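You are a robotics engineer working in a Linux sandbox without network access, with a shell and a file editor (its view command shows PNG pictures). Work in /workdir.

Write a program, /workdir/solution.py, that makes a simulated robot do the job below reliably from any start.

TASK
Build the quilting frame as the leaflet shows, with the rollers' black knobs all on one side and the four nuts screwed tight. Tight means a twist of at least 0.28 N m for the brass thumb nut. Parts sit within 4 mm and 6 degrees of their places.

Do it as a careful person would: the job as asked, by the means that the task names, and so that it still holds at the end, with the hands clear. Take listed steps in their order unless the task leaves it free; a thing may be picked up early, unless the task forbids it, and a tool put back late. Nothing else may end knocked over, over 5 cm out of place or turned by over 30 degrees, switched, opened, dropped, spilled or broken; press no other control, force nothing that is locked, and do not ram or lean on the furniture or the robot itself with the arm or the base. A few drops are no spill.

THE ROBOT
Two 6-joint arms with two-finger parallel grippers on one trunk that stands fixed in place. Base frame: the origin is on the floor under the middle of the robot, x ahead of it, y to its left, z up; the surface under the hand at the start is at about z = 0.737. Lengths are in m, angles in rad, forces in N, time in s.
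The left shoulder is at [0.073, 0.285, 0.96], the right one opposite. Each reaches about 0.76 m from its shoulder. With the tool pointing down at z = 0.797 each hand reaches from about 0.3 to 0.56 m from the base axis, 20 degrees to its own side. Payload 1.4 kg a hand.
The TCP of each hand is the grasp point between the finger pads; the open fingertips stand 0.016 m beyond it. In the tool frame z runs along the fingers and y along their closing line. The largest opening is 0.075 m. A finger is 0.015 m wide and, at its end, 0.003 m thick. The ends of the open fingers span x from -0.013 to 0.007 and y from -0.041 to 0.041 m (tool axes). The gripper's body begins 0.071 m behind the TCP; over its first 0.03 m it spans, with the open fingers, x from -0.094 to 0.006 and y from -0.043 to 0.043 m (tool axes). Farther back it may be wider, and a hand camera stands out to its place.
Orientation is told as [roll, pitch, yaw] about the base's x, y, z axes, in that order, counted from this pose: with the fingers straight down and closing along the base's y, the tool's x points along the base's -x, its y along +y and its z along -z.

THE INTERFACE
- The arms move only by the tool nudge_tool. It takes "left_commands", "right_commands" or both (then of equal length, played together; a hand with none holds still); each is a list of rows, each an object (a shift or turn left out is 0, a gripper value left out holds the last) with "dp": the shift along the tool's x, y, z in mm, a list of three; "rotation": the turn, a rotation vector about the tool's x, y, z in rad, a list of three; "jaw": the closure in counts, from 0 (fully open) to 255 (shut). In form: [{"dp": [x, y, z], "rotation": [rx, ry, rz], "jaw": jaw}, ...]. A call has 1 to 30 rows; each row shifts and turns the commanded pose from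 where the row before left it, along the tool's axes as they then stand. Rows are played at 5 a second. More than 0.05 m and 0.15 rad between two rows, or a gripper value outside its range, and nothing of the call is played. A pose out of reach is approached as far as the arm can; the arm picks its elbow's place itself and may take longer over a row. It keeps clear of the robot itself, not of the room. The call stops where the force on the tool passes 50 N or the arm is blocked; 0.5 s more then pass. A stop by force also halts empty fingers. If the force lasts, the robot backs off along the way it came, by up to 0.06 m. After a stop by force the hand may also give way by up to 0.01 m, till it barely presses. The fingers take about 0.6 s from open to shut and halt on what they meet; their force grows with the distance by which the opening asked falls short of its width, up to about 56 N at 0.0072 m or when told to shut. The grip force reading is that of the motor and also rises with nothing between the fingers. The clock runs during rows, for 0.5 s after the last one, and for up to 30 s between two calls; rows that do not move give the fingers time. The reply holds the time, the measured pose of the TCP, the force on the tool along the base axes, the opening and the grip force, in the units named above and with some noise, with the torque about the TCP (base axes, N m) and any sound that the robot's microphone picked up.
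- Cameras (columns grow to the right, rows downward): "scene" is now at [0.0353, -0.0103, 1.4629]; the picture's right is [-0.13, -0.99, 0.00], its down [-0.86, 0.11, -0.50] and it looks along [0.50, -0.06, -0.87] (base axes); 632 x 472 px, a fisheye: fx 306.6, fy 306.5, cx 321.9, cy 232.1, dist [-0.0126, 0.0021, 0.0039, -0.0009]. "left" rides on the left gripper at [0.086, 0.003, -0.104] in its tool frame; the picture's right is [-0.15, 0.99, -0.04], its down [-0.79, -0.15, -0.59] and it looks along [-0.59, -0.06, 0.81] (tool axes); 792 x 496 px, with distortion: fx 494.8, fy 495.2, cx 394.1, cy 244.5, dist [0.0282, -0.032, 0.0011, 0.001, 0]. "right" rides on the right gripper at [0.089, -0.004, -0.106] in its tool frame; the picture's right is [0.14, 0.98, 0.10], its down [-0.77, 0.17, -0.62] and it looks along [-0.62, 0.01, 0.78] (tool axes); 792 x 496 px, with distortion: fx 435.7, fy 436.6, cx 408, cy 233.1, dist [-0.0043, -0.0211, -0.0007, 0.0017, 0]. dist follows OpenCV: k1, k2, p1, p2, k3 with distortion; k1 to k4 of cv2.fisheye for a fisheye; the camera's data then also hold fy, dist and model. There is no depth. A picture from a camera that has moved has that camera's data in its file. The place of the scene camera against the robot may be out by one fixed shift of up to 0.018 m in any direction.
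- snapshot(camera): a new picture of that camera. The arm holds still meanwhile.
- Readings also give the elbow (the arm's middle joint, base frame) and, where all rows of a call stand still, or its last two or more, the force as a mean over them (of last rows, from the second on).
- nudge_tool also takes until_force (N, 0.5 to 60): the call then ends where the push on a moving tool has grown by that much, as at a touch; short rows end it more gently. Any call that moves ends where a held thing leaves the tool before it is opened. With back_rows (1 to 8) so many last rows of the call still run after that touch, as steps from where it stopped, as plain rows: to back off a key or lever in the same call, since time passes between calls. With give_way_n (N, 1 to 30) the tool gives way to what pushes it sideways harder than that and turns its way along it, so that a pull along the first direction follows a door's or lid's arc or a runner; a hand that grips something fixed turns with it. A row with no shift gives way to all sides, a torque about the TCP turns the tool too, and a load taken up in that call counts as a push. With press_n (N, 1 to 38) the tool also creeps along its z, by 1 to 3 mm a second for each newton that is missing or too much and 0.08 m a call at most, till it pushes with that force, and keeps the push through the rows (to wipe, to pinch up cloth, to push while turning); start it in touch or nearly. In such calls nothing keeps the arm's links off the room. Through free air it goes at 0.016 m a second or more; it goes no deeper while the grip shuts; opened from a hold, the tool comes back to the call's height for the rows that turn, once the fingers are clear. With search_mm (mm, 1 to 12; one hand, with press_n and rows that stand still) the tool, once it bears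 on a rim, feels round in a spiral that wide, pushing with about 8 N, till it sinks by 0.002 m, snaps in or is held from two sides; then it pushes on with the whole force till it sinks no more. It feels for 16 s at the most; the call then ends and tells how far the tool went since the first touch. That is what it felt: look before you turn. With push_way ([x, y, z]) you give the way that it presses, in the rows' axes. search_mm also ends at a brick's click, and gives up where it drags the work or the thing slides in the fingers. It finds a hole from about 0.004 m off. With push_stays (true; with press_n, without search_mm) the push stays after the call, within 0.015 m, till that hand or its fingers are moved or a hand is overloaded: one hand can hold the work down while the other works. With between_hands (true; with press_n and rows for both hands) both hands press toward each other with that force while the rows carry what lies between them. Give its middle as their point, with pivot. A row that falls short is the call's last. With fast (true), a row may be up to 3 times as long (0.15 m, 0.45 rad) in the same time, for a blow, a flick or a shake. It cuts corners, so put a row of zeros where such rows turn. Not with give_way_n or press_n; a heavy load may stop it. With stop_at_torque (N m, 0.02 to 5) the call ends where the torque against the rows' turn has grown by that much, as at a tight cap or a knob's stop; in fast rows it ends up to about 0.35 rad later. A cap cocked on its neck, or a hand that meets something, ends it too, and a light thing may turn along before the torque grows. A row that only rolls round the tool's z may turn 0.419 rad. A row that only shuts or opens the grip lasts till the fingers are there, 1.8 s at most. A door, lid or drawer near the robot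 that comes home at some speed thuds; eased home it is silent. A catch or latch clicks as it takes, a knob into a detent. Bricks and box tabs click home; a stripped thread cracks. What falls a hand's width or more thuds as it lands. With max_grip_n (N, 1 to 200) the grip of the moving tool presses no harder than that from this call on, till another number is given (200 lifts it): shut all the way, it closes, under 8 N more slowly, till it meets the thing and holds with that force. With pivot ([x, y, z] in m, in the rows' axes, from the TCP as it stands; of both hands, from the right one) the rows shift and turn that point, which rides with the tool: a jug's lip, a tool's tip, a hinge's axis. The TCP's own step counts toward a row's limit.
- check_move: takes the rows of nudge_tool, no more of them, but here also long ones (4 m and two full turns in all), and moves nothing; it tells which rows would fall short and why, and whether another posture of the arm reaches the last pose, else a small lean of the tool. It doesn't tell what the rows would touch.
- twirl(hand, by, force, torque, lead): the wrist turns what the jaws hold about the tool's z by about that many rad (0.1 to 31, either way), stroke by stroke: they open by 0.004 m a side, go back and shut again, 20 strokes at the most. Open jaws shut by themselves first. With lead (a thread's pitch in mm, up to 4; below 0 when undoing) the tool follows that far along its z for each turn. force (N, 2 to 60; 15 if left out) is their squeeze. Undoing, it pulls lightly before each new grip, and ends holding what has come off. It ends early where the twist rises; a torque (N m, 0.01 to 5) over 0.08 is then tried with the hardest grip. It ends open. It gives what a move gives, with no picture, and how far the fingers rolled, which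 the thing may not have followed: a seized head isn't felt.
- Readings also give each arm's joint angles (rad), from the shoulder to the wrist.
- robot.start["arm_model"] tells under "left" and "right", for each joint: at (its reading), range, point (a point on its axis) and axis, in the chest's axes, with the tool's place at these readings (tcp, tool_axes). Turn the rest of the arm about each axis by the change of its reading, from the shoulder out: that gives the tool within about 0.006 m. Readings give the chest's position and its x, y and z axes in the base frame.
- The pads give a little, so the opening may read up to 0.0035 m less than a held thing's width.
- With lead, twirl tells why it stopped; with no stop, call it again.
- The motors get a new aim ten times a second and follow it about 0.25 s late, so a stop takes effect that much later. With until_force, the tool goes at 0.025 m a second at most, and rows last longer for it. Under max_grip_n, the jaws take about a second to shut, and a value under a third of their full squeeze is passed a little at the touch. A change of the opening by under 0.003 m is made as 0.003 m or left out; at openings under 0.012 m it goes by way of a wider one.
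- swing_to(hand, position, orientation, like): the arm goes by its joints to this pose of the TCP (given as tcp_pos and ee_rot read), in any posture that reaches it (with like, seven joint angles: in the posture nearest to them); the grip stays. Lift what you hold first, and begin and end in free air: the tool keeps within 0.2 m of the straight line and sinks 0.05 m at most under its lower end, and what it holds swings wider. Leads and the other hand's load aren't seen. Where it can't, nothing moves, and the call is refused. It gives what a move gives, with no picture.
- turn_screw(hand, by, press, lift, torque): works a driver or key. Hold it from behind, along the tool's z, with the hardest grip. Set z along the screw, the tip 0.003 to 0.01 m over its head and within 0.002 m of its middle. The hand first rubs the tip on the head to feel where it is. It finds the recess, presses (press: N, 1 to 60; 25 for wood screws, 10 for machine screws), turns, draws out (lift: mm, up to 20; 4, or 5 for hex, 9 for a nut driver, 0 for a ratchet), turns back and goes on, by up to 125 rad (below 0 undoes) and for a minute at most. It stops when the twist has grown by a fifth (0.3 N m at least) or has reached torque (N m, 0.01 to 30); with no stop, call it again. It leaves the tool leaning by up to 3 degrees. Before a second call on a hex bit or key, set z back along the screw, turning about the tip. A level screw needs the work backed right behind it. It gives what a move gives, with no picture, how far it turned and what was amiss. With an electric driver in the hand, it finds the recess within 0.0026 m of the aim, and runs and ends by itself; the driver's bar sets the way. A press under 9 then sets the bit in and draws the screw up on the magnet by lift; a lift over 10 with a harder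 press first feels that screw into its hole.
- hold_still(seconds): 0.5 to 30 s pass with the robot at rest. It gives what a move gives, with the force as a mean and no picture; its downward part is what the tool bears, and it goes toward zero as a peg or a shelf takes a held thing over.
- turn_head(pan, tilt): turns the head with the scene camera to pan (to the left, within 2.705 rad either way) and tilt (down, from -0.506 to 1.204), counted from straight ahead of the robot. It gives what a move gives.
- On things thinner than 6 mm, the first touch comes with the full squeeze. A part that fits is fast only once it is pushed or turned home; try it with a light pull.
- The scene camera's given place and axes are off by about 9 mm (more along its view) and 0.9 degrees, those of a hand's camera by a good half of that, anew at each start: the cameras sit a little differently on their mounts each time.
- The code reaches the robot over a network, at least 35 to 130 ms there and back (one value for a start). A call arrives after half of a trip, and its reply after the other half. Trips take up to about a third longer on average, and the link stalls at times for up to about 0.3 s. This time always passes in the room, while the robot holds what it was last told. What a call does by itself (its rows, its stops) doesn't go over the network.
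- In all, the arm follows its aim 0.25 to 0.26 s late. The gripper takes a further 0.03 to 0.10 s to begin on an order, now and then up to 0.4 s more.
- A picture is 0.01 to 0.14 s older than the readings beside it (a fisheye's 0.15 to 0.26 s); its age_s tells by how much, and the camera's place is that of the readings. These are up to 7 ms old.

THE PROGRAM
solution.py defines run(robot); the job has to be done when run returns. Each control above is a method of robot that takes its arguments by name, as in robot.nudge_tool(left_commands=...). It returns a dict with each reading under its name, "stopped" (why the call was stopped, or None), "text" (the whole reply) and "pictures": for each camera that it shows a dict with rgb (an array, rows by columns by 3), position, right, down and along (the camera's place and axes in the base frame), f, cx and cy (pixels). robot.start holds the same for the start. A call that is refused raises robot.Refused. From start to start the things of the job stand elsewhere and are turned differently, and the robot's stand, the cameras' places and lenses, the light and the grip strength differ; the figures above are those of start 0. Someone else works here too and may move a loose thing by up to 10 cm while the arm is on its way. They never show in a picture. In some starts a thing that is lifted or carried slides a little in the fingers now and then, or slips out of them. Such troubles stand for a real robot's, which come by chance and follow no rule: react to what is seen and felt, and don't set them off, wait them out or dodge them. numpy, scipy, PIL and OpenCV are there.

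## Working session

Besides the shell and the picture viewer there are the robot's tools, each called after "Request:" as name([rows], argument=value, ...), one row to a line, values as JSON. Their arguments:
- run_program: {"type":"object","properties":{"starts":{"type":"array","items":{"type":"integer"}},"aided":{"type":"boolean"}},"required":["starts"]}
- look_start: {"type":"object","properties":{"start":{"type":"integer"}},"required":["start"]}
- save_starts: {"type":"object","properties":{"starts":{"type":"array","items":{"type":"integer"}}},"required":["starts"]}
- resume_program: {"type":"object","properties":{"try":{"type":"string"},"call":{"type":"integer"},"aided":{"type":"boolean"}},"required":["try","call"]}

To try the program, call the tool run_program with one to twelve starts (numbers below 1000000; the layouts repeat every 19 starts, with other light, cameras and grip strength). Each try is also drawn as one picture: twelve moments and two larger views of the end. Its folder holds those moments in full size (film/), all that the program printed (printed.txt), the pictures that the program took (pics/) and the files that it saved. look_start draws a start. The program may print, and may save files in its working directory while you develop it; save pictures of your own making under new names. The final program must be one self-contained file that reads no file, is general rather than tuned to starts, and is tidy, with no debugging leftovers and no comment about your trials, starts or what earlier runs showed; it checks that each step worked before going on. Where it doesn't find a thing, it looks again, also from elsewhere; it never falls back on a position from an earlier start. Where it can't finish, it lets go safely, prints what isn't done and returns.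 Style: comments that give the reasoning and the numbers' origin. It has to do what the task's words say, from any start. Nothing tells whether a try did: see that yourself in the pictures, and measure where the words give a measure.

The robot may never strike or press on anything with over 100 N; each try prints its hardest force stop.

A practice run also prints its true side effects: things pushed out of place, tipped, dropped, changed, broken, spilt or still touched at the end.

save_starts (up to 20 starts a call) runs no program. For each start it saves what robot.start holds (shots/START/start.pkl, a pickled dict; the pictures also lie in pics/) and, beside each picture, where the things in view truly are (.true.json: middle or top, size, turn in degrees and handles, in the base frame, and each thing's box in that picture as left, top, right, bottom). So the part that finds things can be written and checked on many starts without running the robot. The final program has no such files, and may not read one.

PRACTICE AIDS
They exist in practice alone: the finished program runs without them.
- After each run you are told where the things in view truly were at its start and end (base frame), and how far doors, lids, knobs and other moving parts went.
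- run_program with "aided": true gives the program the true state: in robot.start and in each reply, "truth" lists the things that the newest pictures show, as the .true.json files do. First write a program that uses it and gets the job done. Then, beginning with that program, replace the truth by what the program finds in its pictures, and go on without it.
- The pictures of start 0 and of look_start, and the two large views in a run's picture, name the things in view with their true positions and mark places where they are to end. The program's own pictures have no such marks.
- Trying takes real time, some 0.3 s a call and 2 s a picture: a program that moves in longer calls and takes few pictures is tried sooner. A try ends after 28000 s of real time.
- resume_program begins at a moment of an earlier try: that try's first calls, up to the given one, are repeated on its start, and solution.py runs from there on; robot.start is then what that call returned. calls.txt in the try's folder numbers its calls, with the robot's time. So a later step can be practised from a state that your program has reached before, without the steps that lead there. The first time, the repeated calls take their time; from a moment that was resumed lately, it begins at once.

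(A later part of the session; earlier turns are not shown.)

```bash
cd /workdir && cat src/d_world.py
```

```text
# ------------------------------------------------------------------------------------------
# The estimate of the scene
# ------------------------------------------------------------------------------------------
KIT = dict(board=1, base=1, leg=4, rail=2, roller=3, keeper=2, nut=4)
# A part in its place shows about 0.8 of its edges, one a few mm off 0.65, a wrong place 0.25.
GOOD_MATCH, CLEAR_MATCH = .55, .76


def spread(shift, height, tilt, yaw):
    """Standard deviations of a pose from mm and degrees."""
    return np.array([shift * MM, shift * MM, height * MM, tilt * DEG, tilt * DEG, yaw * DEG])


def root_of(covariance):
    """L with L L' = covariance, leaving out the directions that are fixed."""
    values, vectors = np.linalg.eigh(covariance)
    free = values > 1e-13
    return vectors[:, free] * np.sqrt(values[free])


class World:
    """Kalman filter over the kit's scale, the head camera's error, both arms' errors and every
    part's pose."""
    SCALE, HEAD = 0, slice(1, 7)

    def __init__(self, link):
        self.link, self.rng = link, np.random.default_rng(0)
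        n = len(ARM_ERRORS)
        self.arms = [Arm(link, name, slice(7 + i * n, 7 + (i + 1) * n))
                     for i, name in enumerate(('left', 'right'))]
        kinds = [kind for kind, count in KIT.items() for _ in range(count)]
        first = 7 + 2 * n
        self.bodies = [Body(kind, slice(first + 6 * i, first + 6 * i + 6)) for i, kind in enumerate(kinds)]
        self.board, self.base = self.bodies[:2]
        self.scale, self.head = .965, np.zeros(6)
        self.P = np.diag(np.r_[.03, spread(9, 13, .7, .7), ARM_ERRORS, ARM_ERRORS,
                               np.zeros(6 * len(kinds))] ** 2)

    # --- book-keeping
    @property
    def mm(self):
        """One millimetre of the kit's drawing, in metres."""
        return self.scale * MM

    def known(self, kind=None):
        return [b for b in self.bodies if b.relative is not None and kind in (None, b.kind)]

    def on(self, parent, relative):
        """Pose in the base frame of a pose on a part, whose lengths go with the kit's scale."""
        if parent is None:
            return relative
        factor = 1 if isinstance(parent, Arm) else self.scale
        return parent.pose @ pose(relative[:3, :3], relative[:3, 3] * factor)

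    def other(self, arm):
        return self.arms[arm is self.arms[0]]

    def where(self, place):
        """A place's pose, moved along with the parts that it rests on."""
        offsets = [(s.part.relative - s.relative)[:3, 3] * [1, 1, 0] for s in place.supports if s.part]
        return self.on(place.parent, shifted(place.relative, np.mean(offsets or [0 * EZ], 0)))

    def floors(self, points):
        """The height of the table, the board or the base under each point."""
        heights = np.full(len(points), self.board.pose[2, 3] - BOARD_SIZE[2] * self.mm)
        for body, size in ((self.board, BOARD_SIZE), (self.base, BASE_SIZE)):
            if body.relative is not None:
                inside = abs(apply(inverse(body.pose), points)) < np.array(size) * self.mm / 2
                heights[inside[:, 0] & inside[:, 1]] = body.pose[2, 3]
        return heights

    def rest(self, kind, M):
        """M lowered or raised till a part there rests on what is under most of it."""
        points = apply(M, SKINS[kind] * self.scale)
        return shifted(M, EZ * (np.median(self.floors(points)) - points[:, 2].min()))

    def refresh(self):
        for arm in self.arms:
            arm.pose = arm.fingers.pose = arm.true_pose(arm.q)
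        for body in self.known():
            body.pose, body.scale = self.on(body.parent, body.relative), self.scale

    def put(self, body, parent, M, deviations):
        """Believe that a body is at M, carried by parent; deviations are in the parent's axes."""
        self.refresh()
        relative = M if parent is None else inverse(parent.pose) @ M
        factor = self.scale if isinstance(parent, Body) else 1
        self.forget(body)
        body.parent, body.relative = parent, pose(relative[:3, :3], relative[:3, 3] / factor)
        self.loosen(body, deviations)
        self.refresh()

    def forget(self, body):
        body.parent = body.relative = None
        self.P[body.slot, :] = self.P[:, body.slot] = 0

    def loosen(self, body, deviations):
        self.P[body.slot, body.slot] += np.diag(np.square(deviations))

    def change(self, x):
        self.scale += x[self.SCALE]
        self.head = self.head + x[self.HEAD]
        for arm in self.arms:
            arm.errors = arm.errors + x[arm.slot]
        for body in self.known():
            body.relative = nudged(body.relative, x[body.slot])
        self.refresh()

    def save(self):
        return (self.scale, self.head, self.P.copy(), [a.errors for a in self.arms],
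                [(b.parent, b.relative) for b in self.bodies])

    def restore(self, saved):
        self.scale, self.head, P, errors, places = saved
        self.P = P.copy()
        for arm, e in zip(self.arms, errors):
            arm.errors = e
        for body, (parent, relative) in zip(self.bodies, places):
            body.parent, body.relative = parent, relative
        self.refresh()

    # --- how the state moves what a picture shows
    def twist(self, thing):
        """Twist of an arm's or a body's origin for each state."""
        J = np.zeros((6, len(self.P)))
        if isinstance(thing, Arm):
            J[:, thing.slot] = thing.error_jacobian()
            return J
        axes = np.eye(3)
        if thing.parent is not None:
            axes, r = thing.parent.pose[:3, :3], thing.pose[:3, 3] - thing.parent.pose[:3, 3]
            J = lever(r) @ self.twist(thing.parent)
            if isinstance(thing.parent, Body):
                J[:3, self.SCALE] += r / self.scale
        if thing.slot:
            J[:, thing.slot] = lever(np.zeros(3), axes)
        return J

    def aim_camera(self, picture):
        """Set a picture's true pose; returns its twist for each state."""
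        arm = picture.arm
        if arm is None:
            picture.pose = picture.read @ nudged(np.eye(4), self.head)
            J = np.zeros((6, len(self.P)))
            J[:, self.HEAD] = lever(np.zeros(3), picture.read[:3, :3])
            return J
        picture.pose = arm.pose @ nudged(arm.camera, arm.errors[CAMERA])
        J = lever(picture.pose[:3, 3] - arm.pose[:3, 3]) @ self.twist(arm)
        J[:, arm.slot][:, CAMERA] = lever(np.zeros(3), arm.pose[:3, :3])
        return J

    def scenery(self, picture):
        """All that can show in a picture; the arms are rough blocks that only hide things."""
        bodies = self.known()
        for arm in self.arms:
            if arm is picture.arm:
                bodies.append(arm.fingers)
                continue
            joints = arm.chain(arm.q)[1]
            hand = Body('arm', solids=[box([-40, 0, -90], [120, 140, 220], UNKNOWN),
                                       box([60, 0, -115], [100, 50, 50], UNKNOWN)])
            hand.pose = arm.pose
            bodies.append(hand)
            for a, b in zip(joints[1:4], joints[2:5]):
                limb = Body('arm', solids=[box([0, 0, 0], [norm(b - a) / MM + 90, 100, 100], UNKNOWN)])
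                limb.pose = pose(Rotation.align_vectors([b - a], [EX])[0].as_matrix(), (a + b) / 2)
                bodies.append(limb)
        return bodies

    def predict(self, picture, scenery, wanted):
        """The edges of the wanted bodies, and their pixel shifts for each state."""
        camera = self.aim_camera(picture)
        edges = Edges(picture, scenery, wanted)
        motion = np.zeros((len(edges.body), 2, len(self.P)))
        for i in np.unique(edges.body):
            body, k = scenery[i], edges.body == i
            r, slope = edges.points[k] - body.pose[:3, 3], edges.slope[k]
            relative = self.twist(body) - lever(body.pose[:3, 3] - picture.pose[:3, 3]) @ camera
            motion[k] = np.concatenate([slope, np.cross(r[:, None], slope)], 2) @ relative
            if body.slot:
                motion[k, :, self.SCALE] += np.einsum('nij,nj->ni', slope, r) / self.scale
        return edges, motion

    def fit(self, picture, scenery, wanted, attempt=0):
        """One Kalman update from the edges of the wanted bodies; sets their match and seen."""
        L = root_of(self.P)
        z = np.zeros(L.shape[1])  # the change so far, in units of the prior's spread
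        for body in wanted:
            body.match = body.seen = 0.0
        for stage in ('wide', 'rough', 'fine')[0 if attempt else 1:]:
            edges, motion = self.predict(picture, scenery, wanted)
            if len(motion) < 8:
                self.change(-L @ z)
                return
            if stage == 'wide':
                step = edges.search(picture, motion @ L, self.rng, signed=attempt % 2)
            else:
                A = np.einsum('ni,nij->nj', edges.normals, motion) @ L
                sigmas = np.array([4, 3, 2.5, 2, 1.5] if stage == 'rough' else [2, 1.5, 1.2, 1.2])
                sigmas = sigmas * (.6 if picture.fisheye else 1)
                offsets, weights = edges.candidates(picture, int(2.5 * sigmas[0]) + 1)
                step = np.zeros(len(z))
                for i, sigma in enumerate(sigmas):
                    found, belief = nearest_edges(offsets, weights, A @ step, sigma)
                    if stage == 'fine' and i >= 2:
                        belief = belief * self.judge(scenery, edges, belief)
                    # Neighbouring points share their errors, so none counts as better than 2 px.
                    w = belief / max(sigma, 2.0) ** 2
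                    information = A.T @ (A * w[:, None]) + np.eye(len(z))
                    step = np.linalg.solve(information, A.T @ (w * found) - z)
            z = z + step
            self.change(L @ step)
        self.P = L @ np.linalg.solve(information, L.T)
        self.aim_camera(picture)

    @staticmethod
    def judge(scenery, edges, belief):
        """Rate each body by the share of its edges found, and say which points to trust.  A bar
        that is off lengthwise still shows its long edges, so its worst direction counts too."""
        trusted = np.zeros(len(belief), bool)
        for i in np.unique(edges.body):
            body, k = scenery[i], edges.body == i
            strength = edges.strength[k]
            ways = np.einsum('ni,nij->nj', edges.normals[k], edges.slope[k]) @ body.pose[:3, :3]
            weight = strength[:, None] * ways ** 2 / (ways ** 2).sum(1, keepdims=True)
            share = belief[k] @ strength / strength.sum()
            worst = ((belief[k] @ weight + 2 * share) / (weight.sum(0) + 2)).min()
            body.match, body.seen = (share + 2 * worst) / 3, strength.sum()
            trusted[k] = body.match > GOOD_MATCH - .1
        return trusted

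    def fit_best(self, picture, scenery, wanted, tries):
        """Fit from where the bodies are believed to be; unless that is convincing, also from
        wide searches.  Leaves the best fit, or no change if none is any good; returns its match."""
        before, best = self.save(), None
        for attempt in range(tries + 1):
            self.restore(before)
            self.fit(picture, scenery, wanted, attempt)
            seen = sum(b.seen for b in wanted)
            score = sum(b.match * b.seen for b in wanted) / (seen + 1)
            if best is None or score > best[0]:
                best = score, self.save(), [(b.match, b.seen) for b in wanted]
            if best[0] > CLEAR_MATCH or seen == 0:
                break
        self.restore(best[1] if best[0] > GOOD_MATCH - .12 else before)
        for body, (match, seen) in zip(wanted, best[2]):
            body.match, body.seen = match, seen
        return best[0]

    # --- looking
    def snapshot(self, arm=None):
        name = arm.name if arm else 'scene'
        picture = Picture(self.link.call('snapshot', camera=name)['pictures'][name], arm)
        if arm:
            arm.read(picture.read)
            arm.fingers.solids = finger_shapes(arm.opening)
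        self.refresh()
        self.aim_camera(picture)
        return picture

    def doubt(self, body):
        """Roughly how far a body's ends may be from where they are believed, in m."""
        variance = np.diag(self.P)[body.slot]
        return np.sqrt(variance[:3].sum() + .06 ** 2 * variance[3:].sum())

    def age(self, arm, loaded):
        """Between pictures half of an arm's remainder fades and a new share comes in; a larger
        one if the hand presses on something, which bends the arm by a millimetre or two."""
        k = np.arange(len(self.P))[arm.slot][REMAINDER]
        arm.errors = arm.errors.copy()
        arm.errors[REMAINDER] /= 2
        self.P[k, :] /= 2
        self.P[:, k] /= 2
        self.P[k, k] += ARM_ERRORS[REMAINDER] ** 2 * (6 if loaded else .75) + arm.errors[REMAINDER] ** 2
        self.refresh()

    def family(self, body):
        return [b for b in self.known() if body in (b, b.parent)]

    def absorb(self, picture, suspects=None, loaded=False):
        """Update everything from a picture.  The camera is fixed first, on what is well known,
        then each doubtful part is sought by itself.  suspects: for parts that may have slipped
        or been moved, how far to seek them unless they show clearly where they were."""
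        scenery, arm, suspects = self.scenery(picture), picture.arm, suspects or {}
        if arm:
            self.age(arm, loaded)
            match = self.fit_best(picture, scenery, [arm.fingers], 0 if arm.calibrated else 8)
            arm.calibrated |= match > GOOD_MATCH
        else:
            self.P[self.HEAD, self.HEAD] += np.diag(spread(.5, .5, .1, .1) ** 2)
        groups = [self.family(b) for b in self.known()[1:] if b in suspects or self.doubt(b) > 3 * MM]
        steady = [b for b in self.known() if not any(b in group for group in groups)]
        self.fit_best(picture, scenery, steady, 3)
        for group in groups:
            before = self.save()
            match = self.fit_best(picture, scenery, group, 3)
            if group[0] in suspects and match < CLEAR_MATCH:
                stayed, marks = self.save(), [(b.match, b.seen) for b in group]
                self.restore(before)
                self.loosen(group[0], suspects[group[0]])
                if self.fit_best(picture, scenery, group, 8) < max(match + .05, GOOD_MATCH):
                    self.restore(stayed)
                    for body, mark in zip(group, marks):
                        body.match, body.seen = mark
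        self.aim_camera(picture)

    def look(self, arm=None, suspects=None, loaded=False):
        picture = self.snapshot(arm)
        self.absorb(picture, suspects, loaded)
        return picture
```

```bash
cd /workdir && cat src/e_find.py src/f_plan.py
```

```text
# ------------------------------------------------------------------------------------------
# Finding things whose place is unknown
# ------------------------------------------------------------------------------------------
TABLE_HEIGHT = .737  # as told, to within a centimetre or so; the filter refines it


class PlanView:
    """A picture redrawn as seen from above on a level plane; rows go along y, columns along x."""
    CELL = 2 * MM

    def __init__(self, picture, middle, half):
        x, y = np.meshgrid(*(np.arange(-h, h, self.CELL) for h in half))
        points = np.stack([x, y, 0 * x], -1) + middle
        pixels = picture.project(points)
        shown = picture.inside(pixels, 2) & ((points - picture.pose[:3, 3]) @ picture.pose[:3, 2] > .03)
        shown[:2, :2] |= not shown.any()
        window = np.ix_(shown.any(1), shown.any(0))
        self.points, self.shown = points[window], shown[window]
        self.tones = lookup(picture.blurred(.5 if picture.fisheye else 1.2), pixels[window])

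    def sweep(self, image, yaws, rate):
        """Best rating and its yaw for each cell; rate sees the image with that yaw along its rows."""
        h, w = image.shape[:2]
        best, best_yaw = np.full((h, w), -np.inf, np.float32), np.zeros((h, w))
        for yaw in yaws:
            c, s = abs(np.cos(yaw)), abs(np.sin(yaw))
            size = int(w * c + h * s) + 2, int(w * s + h * c) + 2
            A = cv2.getRotationMatrix2D((w / 2, h / 2), yaw / DEG, 1)
            A[:, 2] += (np.array(size) - (w, h)) / 2
            rating = rate(cv2.warpAffine(image, A, size, borderMode=cv2.BORDER_REPLICATE))
            rating = cv2.warpAffine(rating, A, (w, h), flags=cv2.INTER_LINEAR | cv2.WARP_INVERSE_MAP)
            best_yaw[rating > best] = yaw
            best = np.maximum(best, rating)
        return np.where(self.shown, best, -np.inf), best_yaw

    def peaks(self, rating, yaws, count):
        tops = np.argwhere((rating == cv2.dilate(rating, np.ones((9, 9)))) & (rating > 0))
        tops = sorted(map(tuple, tops), key=lambda cell: -rating[cell])[:count]
        return [(rating[cell], self.points[cell], yaws[cell]) for cell in tops]


def slid(image, dx, dy):
    """The image's values at an offset, in cells, from each cell."""
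    return np.roll(image, (-round(dy), -round(dx)), (0, 1))


def edge_strength(tones, dx, dy):
    """From 0 to 1; a step of 0.1 in warmth or 0.17 in lightness gives a half."""
    step = cv2.transform(cv2.absdiff(slid(tones, dx, dy), slid(tones, -dx, -dy)), np.float32([[1, .6]]))
    return step / (step + .1)


def rate_oblong(tones, length, width):
    """How much each cell looks like the middle of a rectangle of this size (cells): edges on all
    four sides, and long ones that stop at the ends, unlike the grain or the board's rim."""
    lengthwise = edge_strength(cv2.blur(tones, (9, 1)), 0, 1)
    crosswise = cv2.dilate(edge_strength(cv2.blur(tones, (1, int(width * .4) * 2 + 1)), 1, 0), np.ones((1, 3)))
    long_runs, short_runs = cv2.blur(lengthwise, (int(length * .45) * 2 + 1, 1)), cv2.blur(lengthwise, (9, 1))
    sides = [slid(long_runs, 0, k * width / 2) for k in (-1, 1)]
    ends = [slid(crosswise, k * length / 2, 0) for k in (-1, 1)]
    pair = slid(short_runs, 0, width / 2) + slid(short_runs, 0, -width / 2)
    beyond = slid(pair, length / 2 + 12, 0) + slid(pair, -length / 2 - 12, 0)
    return np.sqrt(np.sqrt(sides[0] * sides[1] * ends[0] * ends[1] + 1e-6)) - .08 * beyond


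def rate_disc(tones, diameter):
    """Brass is warmer than anything around it."""
    warmth = cv2.blur(tones[..., 0], (5, 5))
    around = [slid(warmth, *(.85 * diameter * turn(k * np.pi / 4 * EZ)[:2, 0])) for k in range(8)]
    return cv2.blur(warmth, (7, 7)) - np.sort(around, 0)[-2] - .1


# The ways a part can lie: its turn, the length and width of what then shows from above, and
# where the middle of that lies from the part's origin (mm).
ATTITUDES = dict(
    base=[(0 * EX, *BASE_SIZE[:2], 0)],
    leg=[(k * np.pi / 2 * EY, LEG_BODY, LEG_SIDE, k * LEG_BODY / 2) for k in (1, -1)],
    rail=[(k * np.pi / 2 * EX, BAR_LENGTH, BAR_WIDTH + 1, 0) for k in (0, 1, -1, 2)],
    keeper=[(k * np.pi / 2 * EX, BAR_LENGTH, width, 0) for k, width in enumerate((BAR_WIDTH, KEEPER_HEIGHT))],
    roller=[(k * np.pi * EZ, ROLLER_BODY - 20, ROLLER_DIAMETER, 0) for k in (0, 1)],
    nut=[(k * np.pi * EX, NUT_DIAMETER, NUT_DIAMETER, 0) for k in (0, 1)])


class Finder:
    """Proposes poses from a plan view and lets the filter's edge fit judge them."""

    def __init__(self, world):
        self.world, self.mat_colours = world, {}

    def showing(self, picture, body, points, material):
        """Those of some points at which a body shows this material in a picture."""
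        scenery, eye = self.world.scenery(picture), picture.pose[:3, 3]
        points = points[picture.inside(picture.project(points))]
        _, owner, found, _ = cast(scenery, eye, points - eye)
        return points[(owner // 100 == scenery.index(body)) & (found == material)]

    def right_colour(self, picture, body):
        """Whether what shows in a body's place is nearer to its colour than to any other of the
        kit.  The mat in the same picture tells the camera's colour cast."""
        w = self.world
        grid = np.mgrid[-.14:.15:.025, -.4:.41:.025, 0:1].reshape(3, -1).T
        mat = self.showing(picture, w.board, apply(w.board.pose, grid), MAT)
        if len(mat) > 12:
            self.mat_colours[picture.arm] = picture.colour(mat)
        material = body.solids[0].material
        points = self.showing(picture, body, apply(body.pose, SKINS[body.kind] * .7 * w.scale), material)
        if len(points) < 8 or picture.arm not in self.mat_colours:
            return False
        colour = np.minimum(picture.colour(points) - self.mat_colours[picture.arm], COLOURS[BRASS][1])
        misses = {m: norm((colour - c) * [1, 1, .2]) for m, c in COLOURS.items()}
        return misses[material] < min(misses.values()) + .02

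    def board(self, picture):
        """The blue mat is colder than the table around it and than the base on it."""
        w, view = self.world, PlanView(picture, [.5, 0, TABLE_HEIGHT + BOARD_SIZE[2] * MM], (.4, .8))

        def rate(warmth):
            def total(length, width):
                size = tuple(int(v * w.mm / view.CELL / 2) * 2 + 1 for v in (length, width))
                return cv2.blur(warmth, size, borderType=cv2.BORDER_REPLICATE) * length * width, length * width
            (outer, n2), (mat, n1) = total(BOARD_SIZE[0] + 30, BOARD_SIZE[1] + 30), total(*BOARD_SIZE[:2])
            base, n0 = total(*BASE_SIZE[:2])
            base = slid(base, BASE_X * w.mm / view.CELL, 0)
            return (outer - mat) / (n2 - n1) + base / n0 - 2 * (mat - base) / (n1 - n0)

        warmth = view.tones[..., 0]
        warmth = np.clip(warmth - np.percentile(warmth[view.shown], 2), 0, .45)
        for _, point, yaw in view.peaks(*view.sweep(warmth, np.arange(-20, 21, 1.5) * DEG, rate), 3):
            before = w.save()
            w.put(w.board, None, flat(point, yaw), spread(10, 10, 0, 2))
            w.put(w.base, w.board, w.on(w.board, flat([BASE_X * MM, 0, BASE_SIZE[2] * MM])), spread(4, 0, 0, 1))
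            if w.fit_best(picture, w.scenery(picture), [w.board, w.base], 9) > GOOD_MATCH:
                return True
            w.restore(before)
        return False

    def proposals(self, picture, kind, count):
        """Groups of poses, one for each way of lying, at the likeliest spots."""
        w, eye, spots = self.world, picture.pose[:3, 3], []
        level = w.board.pose[2, 3] + (.012 if kind in ('keeper', 'nut', 'roller') else .018)
        view, cells = PlanView(picture, [*w.board.pose[:2, 3], level], (.33, .66)), w.mm / PlanView.CELL
        for length, width in {a[1:3] for a in ATTITUDES[kind]}:
            if kind == 'nut':
                swept = view.sweep(view.tones, [0], lambda tones: rate_disc(tones, length * cells))
            else:
                swept = view.sweep(view.tones, np.arange(0, np.pi, 8 / max(length, width)),
                                   lambda tones: rate_oblong(tones, length * cells, width * cells))
            spots += view.peaks(*swept, 60)
        spots.sort(key=lambda spot: -spot[0])
        scenery, groups = w.scenery(picture), []
        for _, point, yaw in spots:
            if cast(scenery, eye, [point - eye])[1][0] not in (-1, 0, 1, 2, 100):
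                continue  # something known shows there, other than the board's or the base's top
            groups.append([])
            for vector, _, _, offset in ATTITUDES[kind]:
                R, top = turn(yaw * EZ) @ turn(vector), level
                for _ in range(2):  # slide along the ray to the height of the part's top
                    middle = eye + (point - eye) * (top - eye[2]) / (level - eye[2])
                    M = w.rest(kind, pose(R, middle - turn(yaw * EZ)[:, 0] * offset * w.mm))
                    top = M[2, 3] if kind == 'roller' else apply(M, SKINS[kind] * w.scale)[:, 2].max()
                groups[-1].append(M)
            if len(groups) == count:
                break
        return groups

    def choose(self, picture, body, poses, deviations, needed, tries=2):
        """Put a body at the one of these poses that fits best, if that is good enough."""
        w = self.world
        before, best = w.save(), (needed, w.save())
        for i, M in enumerate(poses):
            w.restore(before)
            w.put(body, w.board, M, deviations)
            match = w.fit_best(picture, w.scenery(picture), [body], tries) - .02 * (i > 0)
            if not self.right_colour(picture, body):
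                break
            if match > best[0] and body.seen > 12:
                best = match, w.save()
        w.restore(best[1])
        w.aim_camera(picture)
        return body.relative is not None

    def parts(self, picture, kind):
        """Seek all missing parts of a kind in one picture."""
        w = self.world
        missing = [b for b in w.bodies if b.kind == kind and b.relative is None]
        for poses in self.proposals(picture, kind, len(missing) + 4) if missing else ():
            taken = any(norm(b.pose[:3, 3] - poses[0][:3, 3]) < .02 for b in w.known(kind))
            deviations = spread(4, .5, 0, 0 if kind == 'nut' else 2)
            if missing and not taken and self.choose(picture, missing[0], poses, deviations, .62):
                missing.pop(0)


# ------------------------------------------------------------------------------------------
# Clearance
# ------------------------------------------------------------------------------------------
def skin(corners, spacing):
    """Points all over the faces of a block."""
    C = np.reshape(corners, (2, 2, 2, 3))
    weights = []
    for axis in range(3):
        count = int(norm(np.diff(C, axis=axis), axis=3).max() / spacing) + 2
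        weights.append(np.linspace([1, 0], [0, 1], count))
    grid = np.einsum('ia,jb,kc,abcx->ijkx', *weights, C)
    outer = np.ones(grid.shape[:3], bool)
    outer[1:-1, 1:-1, 1:-1] = False
    return grid[outer]


def hand_balls(arm):
    """The shut hand as balls: middles, radii, and which way each moves as the jaws open.  The
    radii hold a margin, 2 mm at the fingertips and more farther back, where errors are larger."""
    fingers = [skin(s.corners, (5 + 2 * (i % 3)) * MM) for i, s in enumerate(finger_shapes(0)[:6])]
    palm = skin(box([-44, 0, -72], [102, 86, 20], UNKNOWN).corners, 9 * MM)
    balls = [[-44, 0, z, 36 if z > -170 else 55] for z in range(-100, -261, -20)]   # motors
    balls += [[x, arm.side * x / 15, -120, 7] for x in range(-10, 81, 10)]          # camera's stalk
    balls += [[90, arm.side * 6, -121, 13], [*apply(arm.camera, [0, 0, -.015]) / MM, 9]]
    balls = np.array(balls) * MM
    points = np.vstack([*fingers, palm, balls[:, :3]])
    radii = np.r_[np.zeros(len(points) - len(balls)), balls[:, 3]]
    sides = np.concatenate([np.full(len(f), 1 if i > 2 else -1) for i, f in enumerate(fingers)])
    return (points, radii + 2 * MM + .03 * norm(points - EZ * FINGER_TIP * MM, axis=1),
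            np.r_[sides, np.zeros(len(points) - len(sides))])


SKINS = {kind: np.vstack([skin(box(s.middle / MM, 2 * s.half / MM, UNKNOWN).corners, 10 * MM)
                          for s in solids if s.material != HOLE])
         for kind, solids in SHAPES.items() if kind != 'board'}


def box_distance(points, middle, half, axis=None):
    """Signed distance to a box, or to the cylinder about one of its axes."""
    d = abs(points - middle)
    if axis is None:
        d = d - half
    else:
        d = np.c_[d[:, axis] - half[axis], np.hypot(d[:, axis - 1], d[:, axis - 2]) - half[axis - 1]]
    return np.sqrt((d.clip(0) ** 2).sum(1)) + d.max(1).clip(None, 0)


def segment_distance(points, a, b):
    share = np.clip((points - a) @ (b - a) / ((b - a) @ (b - a)), 0, 1)
    return norm(points - a - share[:, None] * (b - a), axis=1)


# ------------------------------------------------------------------------------------------
# Planning
# ------------------------------------------------------------------------------------------
FAR = .04  # clearances beyond this make no difference


class Grip:
    """The tool's pose on a part, the width between the pads, and the opening to come with."""

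    def __init__(self, relative, width, opening, cost):
        self.relative, self.width, self.opening, self.cost = relative, width, opening, cost


class Place:
    """Where a part can be put: on a parent, entered from so many mm above."""

    def __init__(self, kind, parent, relative, entry=0, supports=()):
        self.kind, self.parent, self.relative = kind, parent, relative
        self.entry, self.supports = entry, supports
        self.part = None


def symmetries(kind):
    """The turns of a part about its origin that make no difference to the frame."""
    round_about = np.arange(24) * 15 * DEG
    vectors = dict(leg=np.outer(round_about[::6], EZ), rail=[0 * EZ, np.pi * EZ],
                   keeper=[0 * EZ, np.pi * EZ, np.pi * EX, np.pi * EY],
                   roller=np.outer(round_about, EX), nut=np.outer(round_about, EZ))[kind]
    return [pose(turn(v)) for v in vectors]


def pinches(kind):
    """Where pads can take a part: closing line, middle (mm), width, room to add, and cost."""
    angles = np.arange(12) * 15 * DEG
    if kind == 'leg':
        return ([(way, [0, 0, z], LEG_SIDE, 22, (66 - z) / 100) for way in (EX, EY) for z in (66, 60, 52)]
                + [(turn(a * EZ) @ EX, [0, 0, LEG_BODY + 22], 7.5, 24, 1.0) for a in angles])
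    if kind == 'roller':
        return [(turn(a * EX) @ EY, [x, 0, 0], ROLLER_DIAMETER, 13, abs(x - 8) / 60)
                for a in angles for x in (-32, 8, 48)]
    if kind == 'nut':
        return ([(turn(a * EZ) @ EX, [0, 0, 0], NUT_DIAMETER, 18, 0) for a in angles]
                + [(EZ, [0, 0, 0], NUT_HEIGHT, 18, 1.0)])
    height = RAIL_HEIGHT if kind == 'rail' else KEEPER_HEIGHT
    found = [(way, [x, 0, 0], width, room, (x / 40) ** 2 + 6 / room - .3) for x in (-55, -21, 0, 21, 55)
             for way, width in ((EY, BAR_WIDTH), (EZ, height)) for room in (20, 9)]
    if kind == 'rail':  # by a tooth, the fingers in two notches: for a rail that lies far and crosswise
        found += [(EX, [x, 0, 0], NOTCH_PITCH - NOTCH_WIDTH, 9, 1.5) for x in (-21, 21)]
    return found


class Planner:
    """Chooses arms, grips and ways so that all is in reach and nothing gets touched."""

    def __init__(self, world):
        self.world = world
        self.balls = {arm: hand_balls(arm) for arm in world.arms}

    def gap(self, points, radii, skip=()):
        """Least distance from some balls to the parts, the table, the leaflet and the robot's deck."""
        w = self.world
        local = apply(inverse(w.board.pose), points)
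        d = np.minimum.reduce([
            local[:, 2] + BOARD_SIZE[2] * w.mm,
            box_distance(local, [.55, 0, 0], [.3, .45, .26]),           # the leaflet stands in here
            box_distance(points, [0, 0, .82], [.165, .44, .03]) - .02,  # the robot keeps 2 cm off it
            box_distance(points, [-.04, 0, 1], [.06, .06, .6], 2)])     # the head's mast
        gap = min(FAR, (d - radii).min())
        radii = np.broadcast_to(radii, len(points))
        for body in w.known():
            if body in skip or isinstance(body.parent, Arm):
                continue
            local = apply(inverse(body.pose), points) / w.scale
            near = box_distance(local, *body.bounds) * w.scale - radii < gap
            for solid in body.solids if near.any() else ():
                if solid.material != HOLE:
                    d = box_distance(local[near], solid.middle, solid.half, solid.axis)
                    gap = min(gap, (d * w.scale - radii[near]).min())
        return gap

    def hand_gap(self, arm, q, M, opening, skip=(), load=None):
        """Clearance of a hand at M and of its load, from all things and both arms."""
        points, radii, sides = self.balls[arm]
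        points = points + np.outer(sides * opening / 2, EY)
        outer = (points[:, 2] > -.09) | (points[:, 0] > 0)  # all but the wrist itself
        if load:
            carried = apply(load.relative, SKINS[load.kind] * self.world.scale)
            points, radii = np.vstack([points, carried]), np.r_[radii, np.zeros(len(carried))]
            outer = np.r_[outer, np.ones(len(carried), bool)]
        points = apply(M, points)
        gap = self.gap(points, radii, skip)
        other = self.world.other(arm)
        own, far = arm.chain(q)[1], other.chain(other.q)[1]
        limbs = [(own[1] - .1 * EZ, own[1], .07), (own[1], own[2], .055), (far[1] - .1 * EZ, far[2], .07),
                 (far[2], far[3], .07), (far[4], other.pose[:3, 3], .08),
                 (far[5], apply(other.pose, other.camera[:3, 3]), .04)]
        return min(gap, *((segment_distance(points[outer], a, b) - radii[outer]).min() - r for a, b, r in limbs))

    def strain(self, arm, M, rise, margin=.07):
        """Cost of working at M for the joints, with room to rise; infinite if out of reach."""
        if M[2, 2] > -.2 or arm.room(arm.solve(shifted(M, .03 * unit(arm.points[1] - M[:3, 3])))) < -.15:
            return np.inf
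        room = arm.room(arm.reach(M))
        if room > 0 and rise:
            room = min(room, arm.room(arm.reach(shifted(M, rise * EZ))) + .03)
        return (max(0, .3 - room) / .2) ** 2 if room > margin else np.inf

    def crowding(self, arm, M, opening, rise, skip=(), slack=0.0):
        """Cost of the nearness of things at M and above; infinite if something is in the way."""
        q = arm.reach(M)
        gap = min(self.hand_gap(arm, q, shifted(M, h * rise * EZ), opening, skip) for h in (0, .5, 1))
        if gap < -slack:
            return np.inf
        # What lies under the fingertips is always near; judge by the gap a little higher up.
        return .6 * max(0, 1 - self.hand_gap(arm, q, shifted(M, .006 * EZ), opening, skip) / .006)

    def grips(self, kind, M):
        """All grips worth trying on a part that lies at M."""
        mm, found = self.world.mm, []
        corners = np.vstack([s.corners for s in SHAPES[kind]]) * self.world.scale
        for way, middle, width, room, cost in pinches(kind):
            middle, down = np.array(middle) * mm, -M[2, :3]
            lean = abs(down @ way)
            if lean > (.9 if kind == 'roller' else .6):
                continue
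            down = unit(down - (down @ way) * way)
            # The fingertips end 3 mm short of the part's underside, or of a notch's floor.
            extent = (corners - middle) * ([0, 1, 1] if kind in ('rail', 'keeper', 'roller') else 1)
            floor = (NOTCH_DEPTH - RAIL_HEIGHT / 2) * mm if way is EX and kind == 'rail' else (extent @ down).max()
            depth = min(floor - 3 * MM, 9 * MM if kind == 'roller' else FINGER_TIP * MM)
            for y, tilt in itertools.product((way, -way), np.arange(-30, 76, 7.5) * DEG):
                z = turn(-y * tilt) @ down
                x = np.cross(y, z)
                lowest = FINGER_TIP * (z @ down) + max(FINGER_FRONT * (x @ down), -3 * (x @ down))
                # The pad's middle over the stretch that meets the part goes onto the part's middle.
                pad = 2 * MM * x + max(0, FINGER_TIP * MM - 2 * MM - depth) * z
                p = middle - pad + (pad @ down + depth - lowest * MM) * down
                # A tilt of about 15 degrees lets the camera see a whole bar, and under a nut.
                found.append(Grip(pose(np.c_[x, y, z], p), width * mm, width * mm + room * MM,
                                  cost + (tilt - 15 * DEG) ** 2 + lean ** 2))
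        return found

    def goals(self, place):
        M = self.world.where(place)
        return [M @ S for S in symmetries(place.kind)]

    def transfer(self, part, place, at=None, limit=np.inf):
        """The cheapest (cost, arm, grip) that takes a part to a place in one grip, or None.
        at: plan as if the part lay there."""
        actual, part.pose = part.pose, part.pose if at is None else at
        rise, options, memo = place.entry * self.world.mm + .012, [], {}

        def once(function, arm, M, *more):
            key = (function.__name__, arm.side, (M.round(3) + 0.0).tobytes(), *more)
            if key not in memo:
                memo[key] = function(arm, M, *more)
            return memo[key]

        goals = self.goals(place)
        for arm, grip in itertools.product(self.world.arms, self.grips(part.kind, part.pose)):
            cost = grip.cost + self.strain(arm, part.pose @ grip.relative, .025)
            for goal in goals if cost < limit else ():
                M = goal @ grip.relative
                options.append((cost + once(self.strain, arm, M, rise) + (1 + M[2, 2]) / 2, arm, grip, goal))
        best = None
        for cost, arm, grip, goal in sorted(options, key=lambda option: option[0]):
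            if cost >= limit:
                break
            cost += once(self.crowding, arm, part.pose @ grip.relative, grip.opening, .025)
            if cost < limit:
                cost += once(self.crowding, arm, goal @ grip.relative, grip.opening, rise, (part,))
            if cost < limit:
                limit, best = cost, (cost, arm, grip)
        part.pose = actual
        return best

    def best_turn(self, arm, place, opening):
        """Which of its symmetries suits the part in a hand best at a place; None if none does."""
        M, rise = self.world.where(place), place.entry * self.world.mm + .012
        grip, best = inverse(arm.held.relative), (np.inf, None)
        for S in symmetries(place.kind):
            cost = self.strain(arm, M @ S @ grip, rise, .03) + np.arccos(-(M @ S @ grip)[2, 2]) ** 2
            if cost < best[0]:
                cost += self.crowding(arm, M @ S @ grip, opening, rise, slack=.005)
            if cost < best[0]:
                best = cost, S
        return best[1]

    def free_spots(self, part, arms, roll=0.0):
        """Places on the mat or the base to lay a part down, the handiest for these arms first."""
        w, spots = self.world, []
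        for x, y, yaw in itertools.product(np.arange(-.13, .14, .026), np.arange(-.35, .26, .025),
                                           [0] if part.kind == 'nut' else np.arange(-60, 91, 30) * DEG):
            M = w.on(w.board, pose(turn(yaw * EZ) @ turn(roll * EX), [x, y, 0]))
            ways = [M[:2, 3] - arm.foot for arm in arms]
            spots.append((sum(((norm(way) - .42) / .12) ** 2 + 1 - (unit(way) @ M[:2, 0]) ** 2 for way in ways), M))
        tried = []
        for _, M in sorted(spots, key=lambda spot: spot[0]):
            M = w.rest(part.kind, M)
            around = apply(M, SKINS[part.kind] * w.scale)
            if any(norm(difference(M, N) * [1, 1, 1, .06, .06, .06]) < .05 for N in tried):
                continue
            if np.ptp(w.floors(around)) < MM and self.gap(around + .012 * EZ, 0, (part,)) > .0115:
                tried.append(M)
                relative = inverse(w.board.pose) @ M
                yield Place(part.kind, w.board, pose(relative[:3, :3], relative[:3, 3] / w.scale))

    def relay(self, part, place, spots, limit):
        """The cheapest (cost, arm, grip, spot) to pass a part on by way of some spot, or None."""
        best = None
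        for spot in spots:
            first = self.transfer(part, spot, limit=limit)
            second = first and self.transfer(part, place, self.world.where(spot), limit - first[0])
            if second:
                limit = first[0] + second[0]
                best = (limit, *first[1:], spot)
                if second[0] < .7:
                    break
        return best

    def strokes(self, nut_pose, skip=()):
        """How to turn a nut that ends at this pose: arm, tilt, and the yaws at which a stroke
        begins and ends.  Far studs take a tilted hand, which then swings round the stud."""
        best = (0, None, 0, 0, 0)
        for arm, tilt in itertools.product(self.world.arms, np.arange(10, 56, 5) * DEG):
            out = nut_pose[:2, 3] - arm.foot
            yaws = np.arctan2(out[1], out[0]) + np.arange(-100, 101, 5) * DEG
            run = []
            for yaw in yaws:
                M = self.nut_grip(nut_pose, yaw, tilt)
                free = (self.strain(arm, M, .012) < 1.2
                        and self.hand_gap(arm, arm.reach(M), M, .042, skip) > 0)
                run = run + [yaw] if free else []
                if run and run[-1] - run[0] - .3 * tilt > best[0]:
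                    best = (run[-1] - run[0] - .3 * tilt, arm, tilt, run[-1], run[0])
        return best[1:]

    def nut_grip(self, nut_pose, yaw, tilt):
        """The fingertips' lowest corners 3.5 mm above a nut's underside, beside its axis."""
        M = tool_pose([0, 0, 0], yaw, tilt)
        pad, corner = apply(M, np.array([[2.5, 0, 12], [FINGER_FRONT, 0, FINGER_TIP]]) * MM)
        bottom = nut_pose[:3, 3] - EZ * NUT_HEIGHT / 2 * self.world.mm
        return shifted(M, bottom - [pad[0], pad[1], corner[2] - 3.5 * MM])

    def way(self, arm, goal):
        """Joint readings that lead to a true pose clear of everything: up, across and down, no
        higher than needed, so that a part that slips has less far to fall."""
        ends = [arm.q, arm.reach(goal, .02)]
        if ends[1] is None:
            raise Trouble(f'the {arm.name} arm does not reach {goal[:3, 3].round(3)}')
        poses = [arm.true_pose(q) for q in ends]
        best = (-np.inf, None)
        for height, inward in itertools.product((0, .1, .14, .18, .22, .27, .33), (0, .07)):
            corners = [self.raised(arm, q, M, self.world.board.pose[2, 3] + height, inward * bool(height))
                       for q, M in zip(ends, poses)]
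            path, worst = self.eased(arm, [ends[0], *corners, ends[1]]), 0
            for q in path:
                M = arm.true_pose(q)
                # The arm cuts corners at speed: 25 mm to spare, less only near the ends.
                spare = min(.025, *(.25 * norm(difference(M, end) * [1, 1, 1, .15, .15, .15]) for end in poses))
                worst = min(worst, self.hand_gap(arm, q, M, arm.opening, load=arm.held) + .004 - spare)
                if worst < best[0]:
                    break
            if worst > best[0]:
                best = worst, path
            if worst >= 0:
                break
        if best[0] < -.018:
            raise Trouble(f'no free way for the {arm.name} arm')
        return best[1]

    @staticmethod
    def raised(arm, q, M, height, inward):
        """The posture with the tool lifted to a height; by the shoulder alone if out of reach."""
        out = np.r_[M[:2, 3] - arm.foot, 0]
        rise = max(0, height - M[2, 3])
        lifted = arm.reach(shifted(M, rise * EZ - inward * unit(out) * np.sign(norm(out) - .38)))
        return q - np.eye(6)[1] * min(rise / norm(out), q[1]) if lifted is None else lifted

    @staticmethod
    def eased(arm, corners):
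        """Rows through some postures, at most about 28 mm apart and shorter toward each end."""
        path = []
        for a, b in zip(corners, corners[1:]):
            length = max(norm(arm.chain(a)[0][:3, 3] - arm.chain(b)[0][:3, 3]), .25 * abs(b - a).max())
            count = int(np.ceil(length / .018))
            path += [a + (b - a) * (1 - np.cos(np.pi * (i + 1) / count)) / 2 for i in range(count)]
        return path or [corners[-1]]
```

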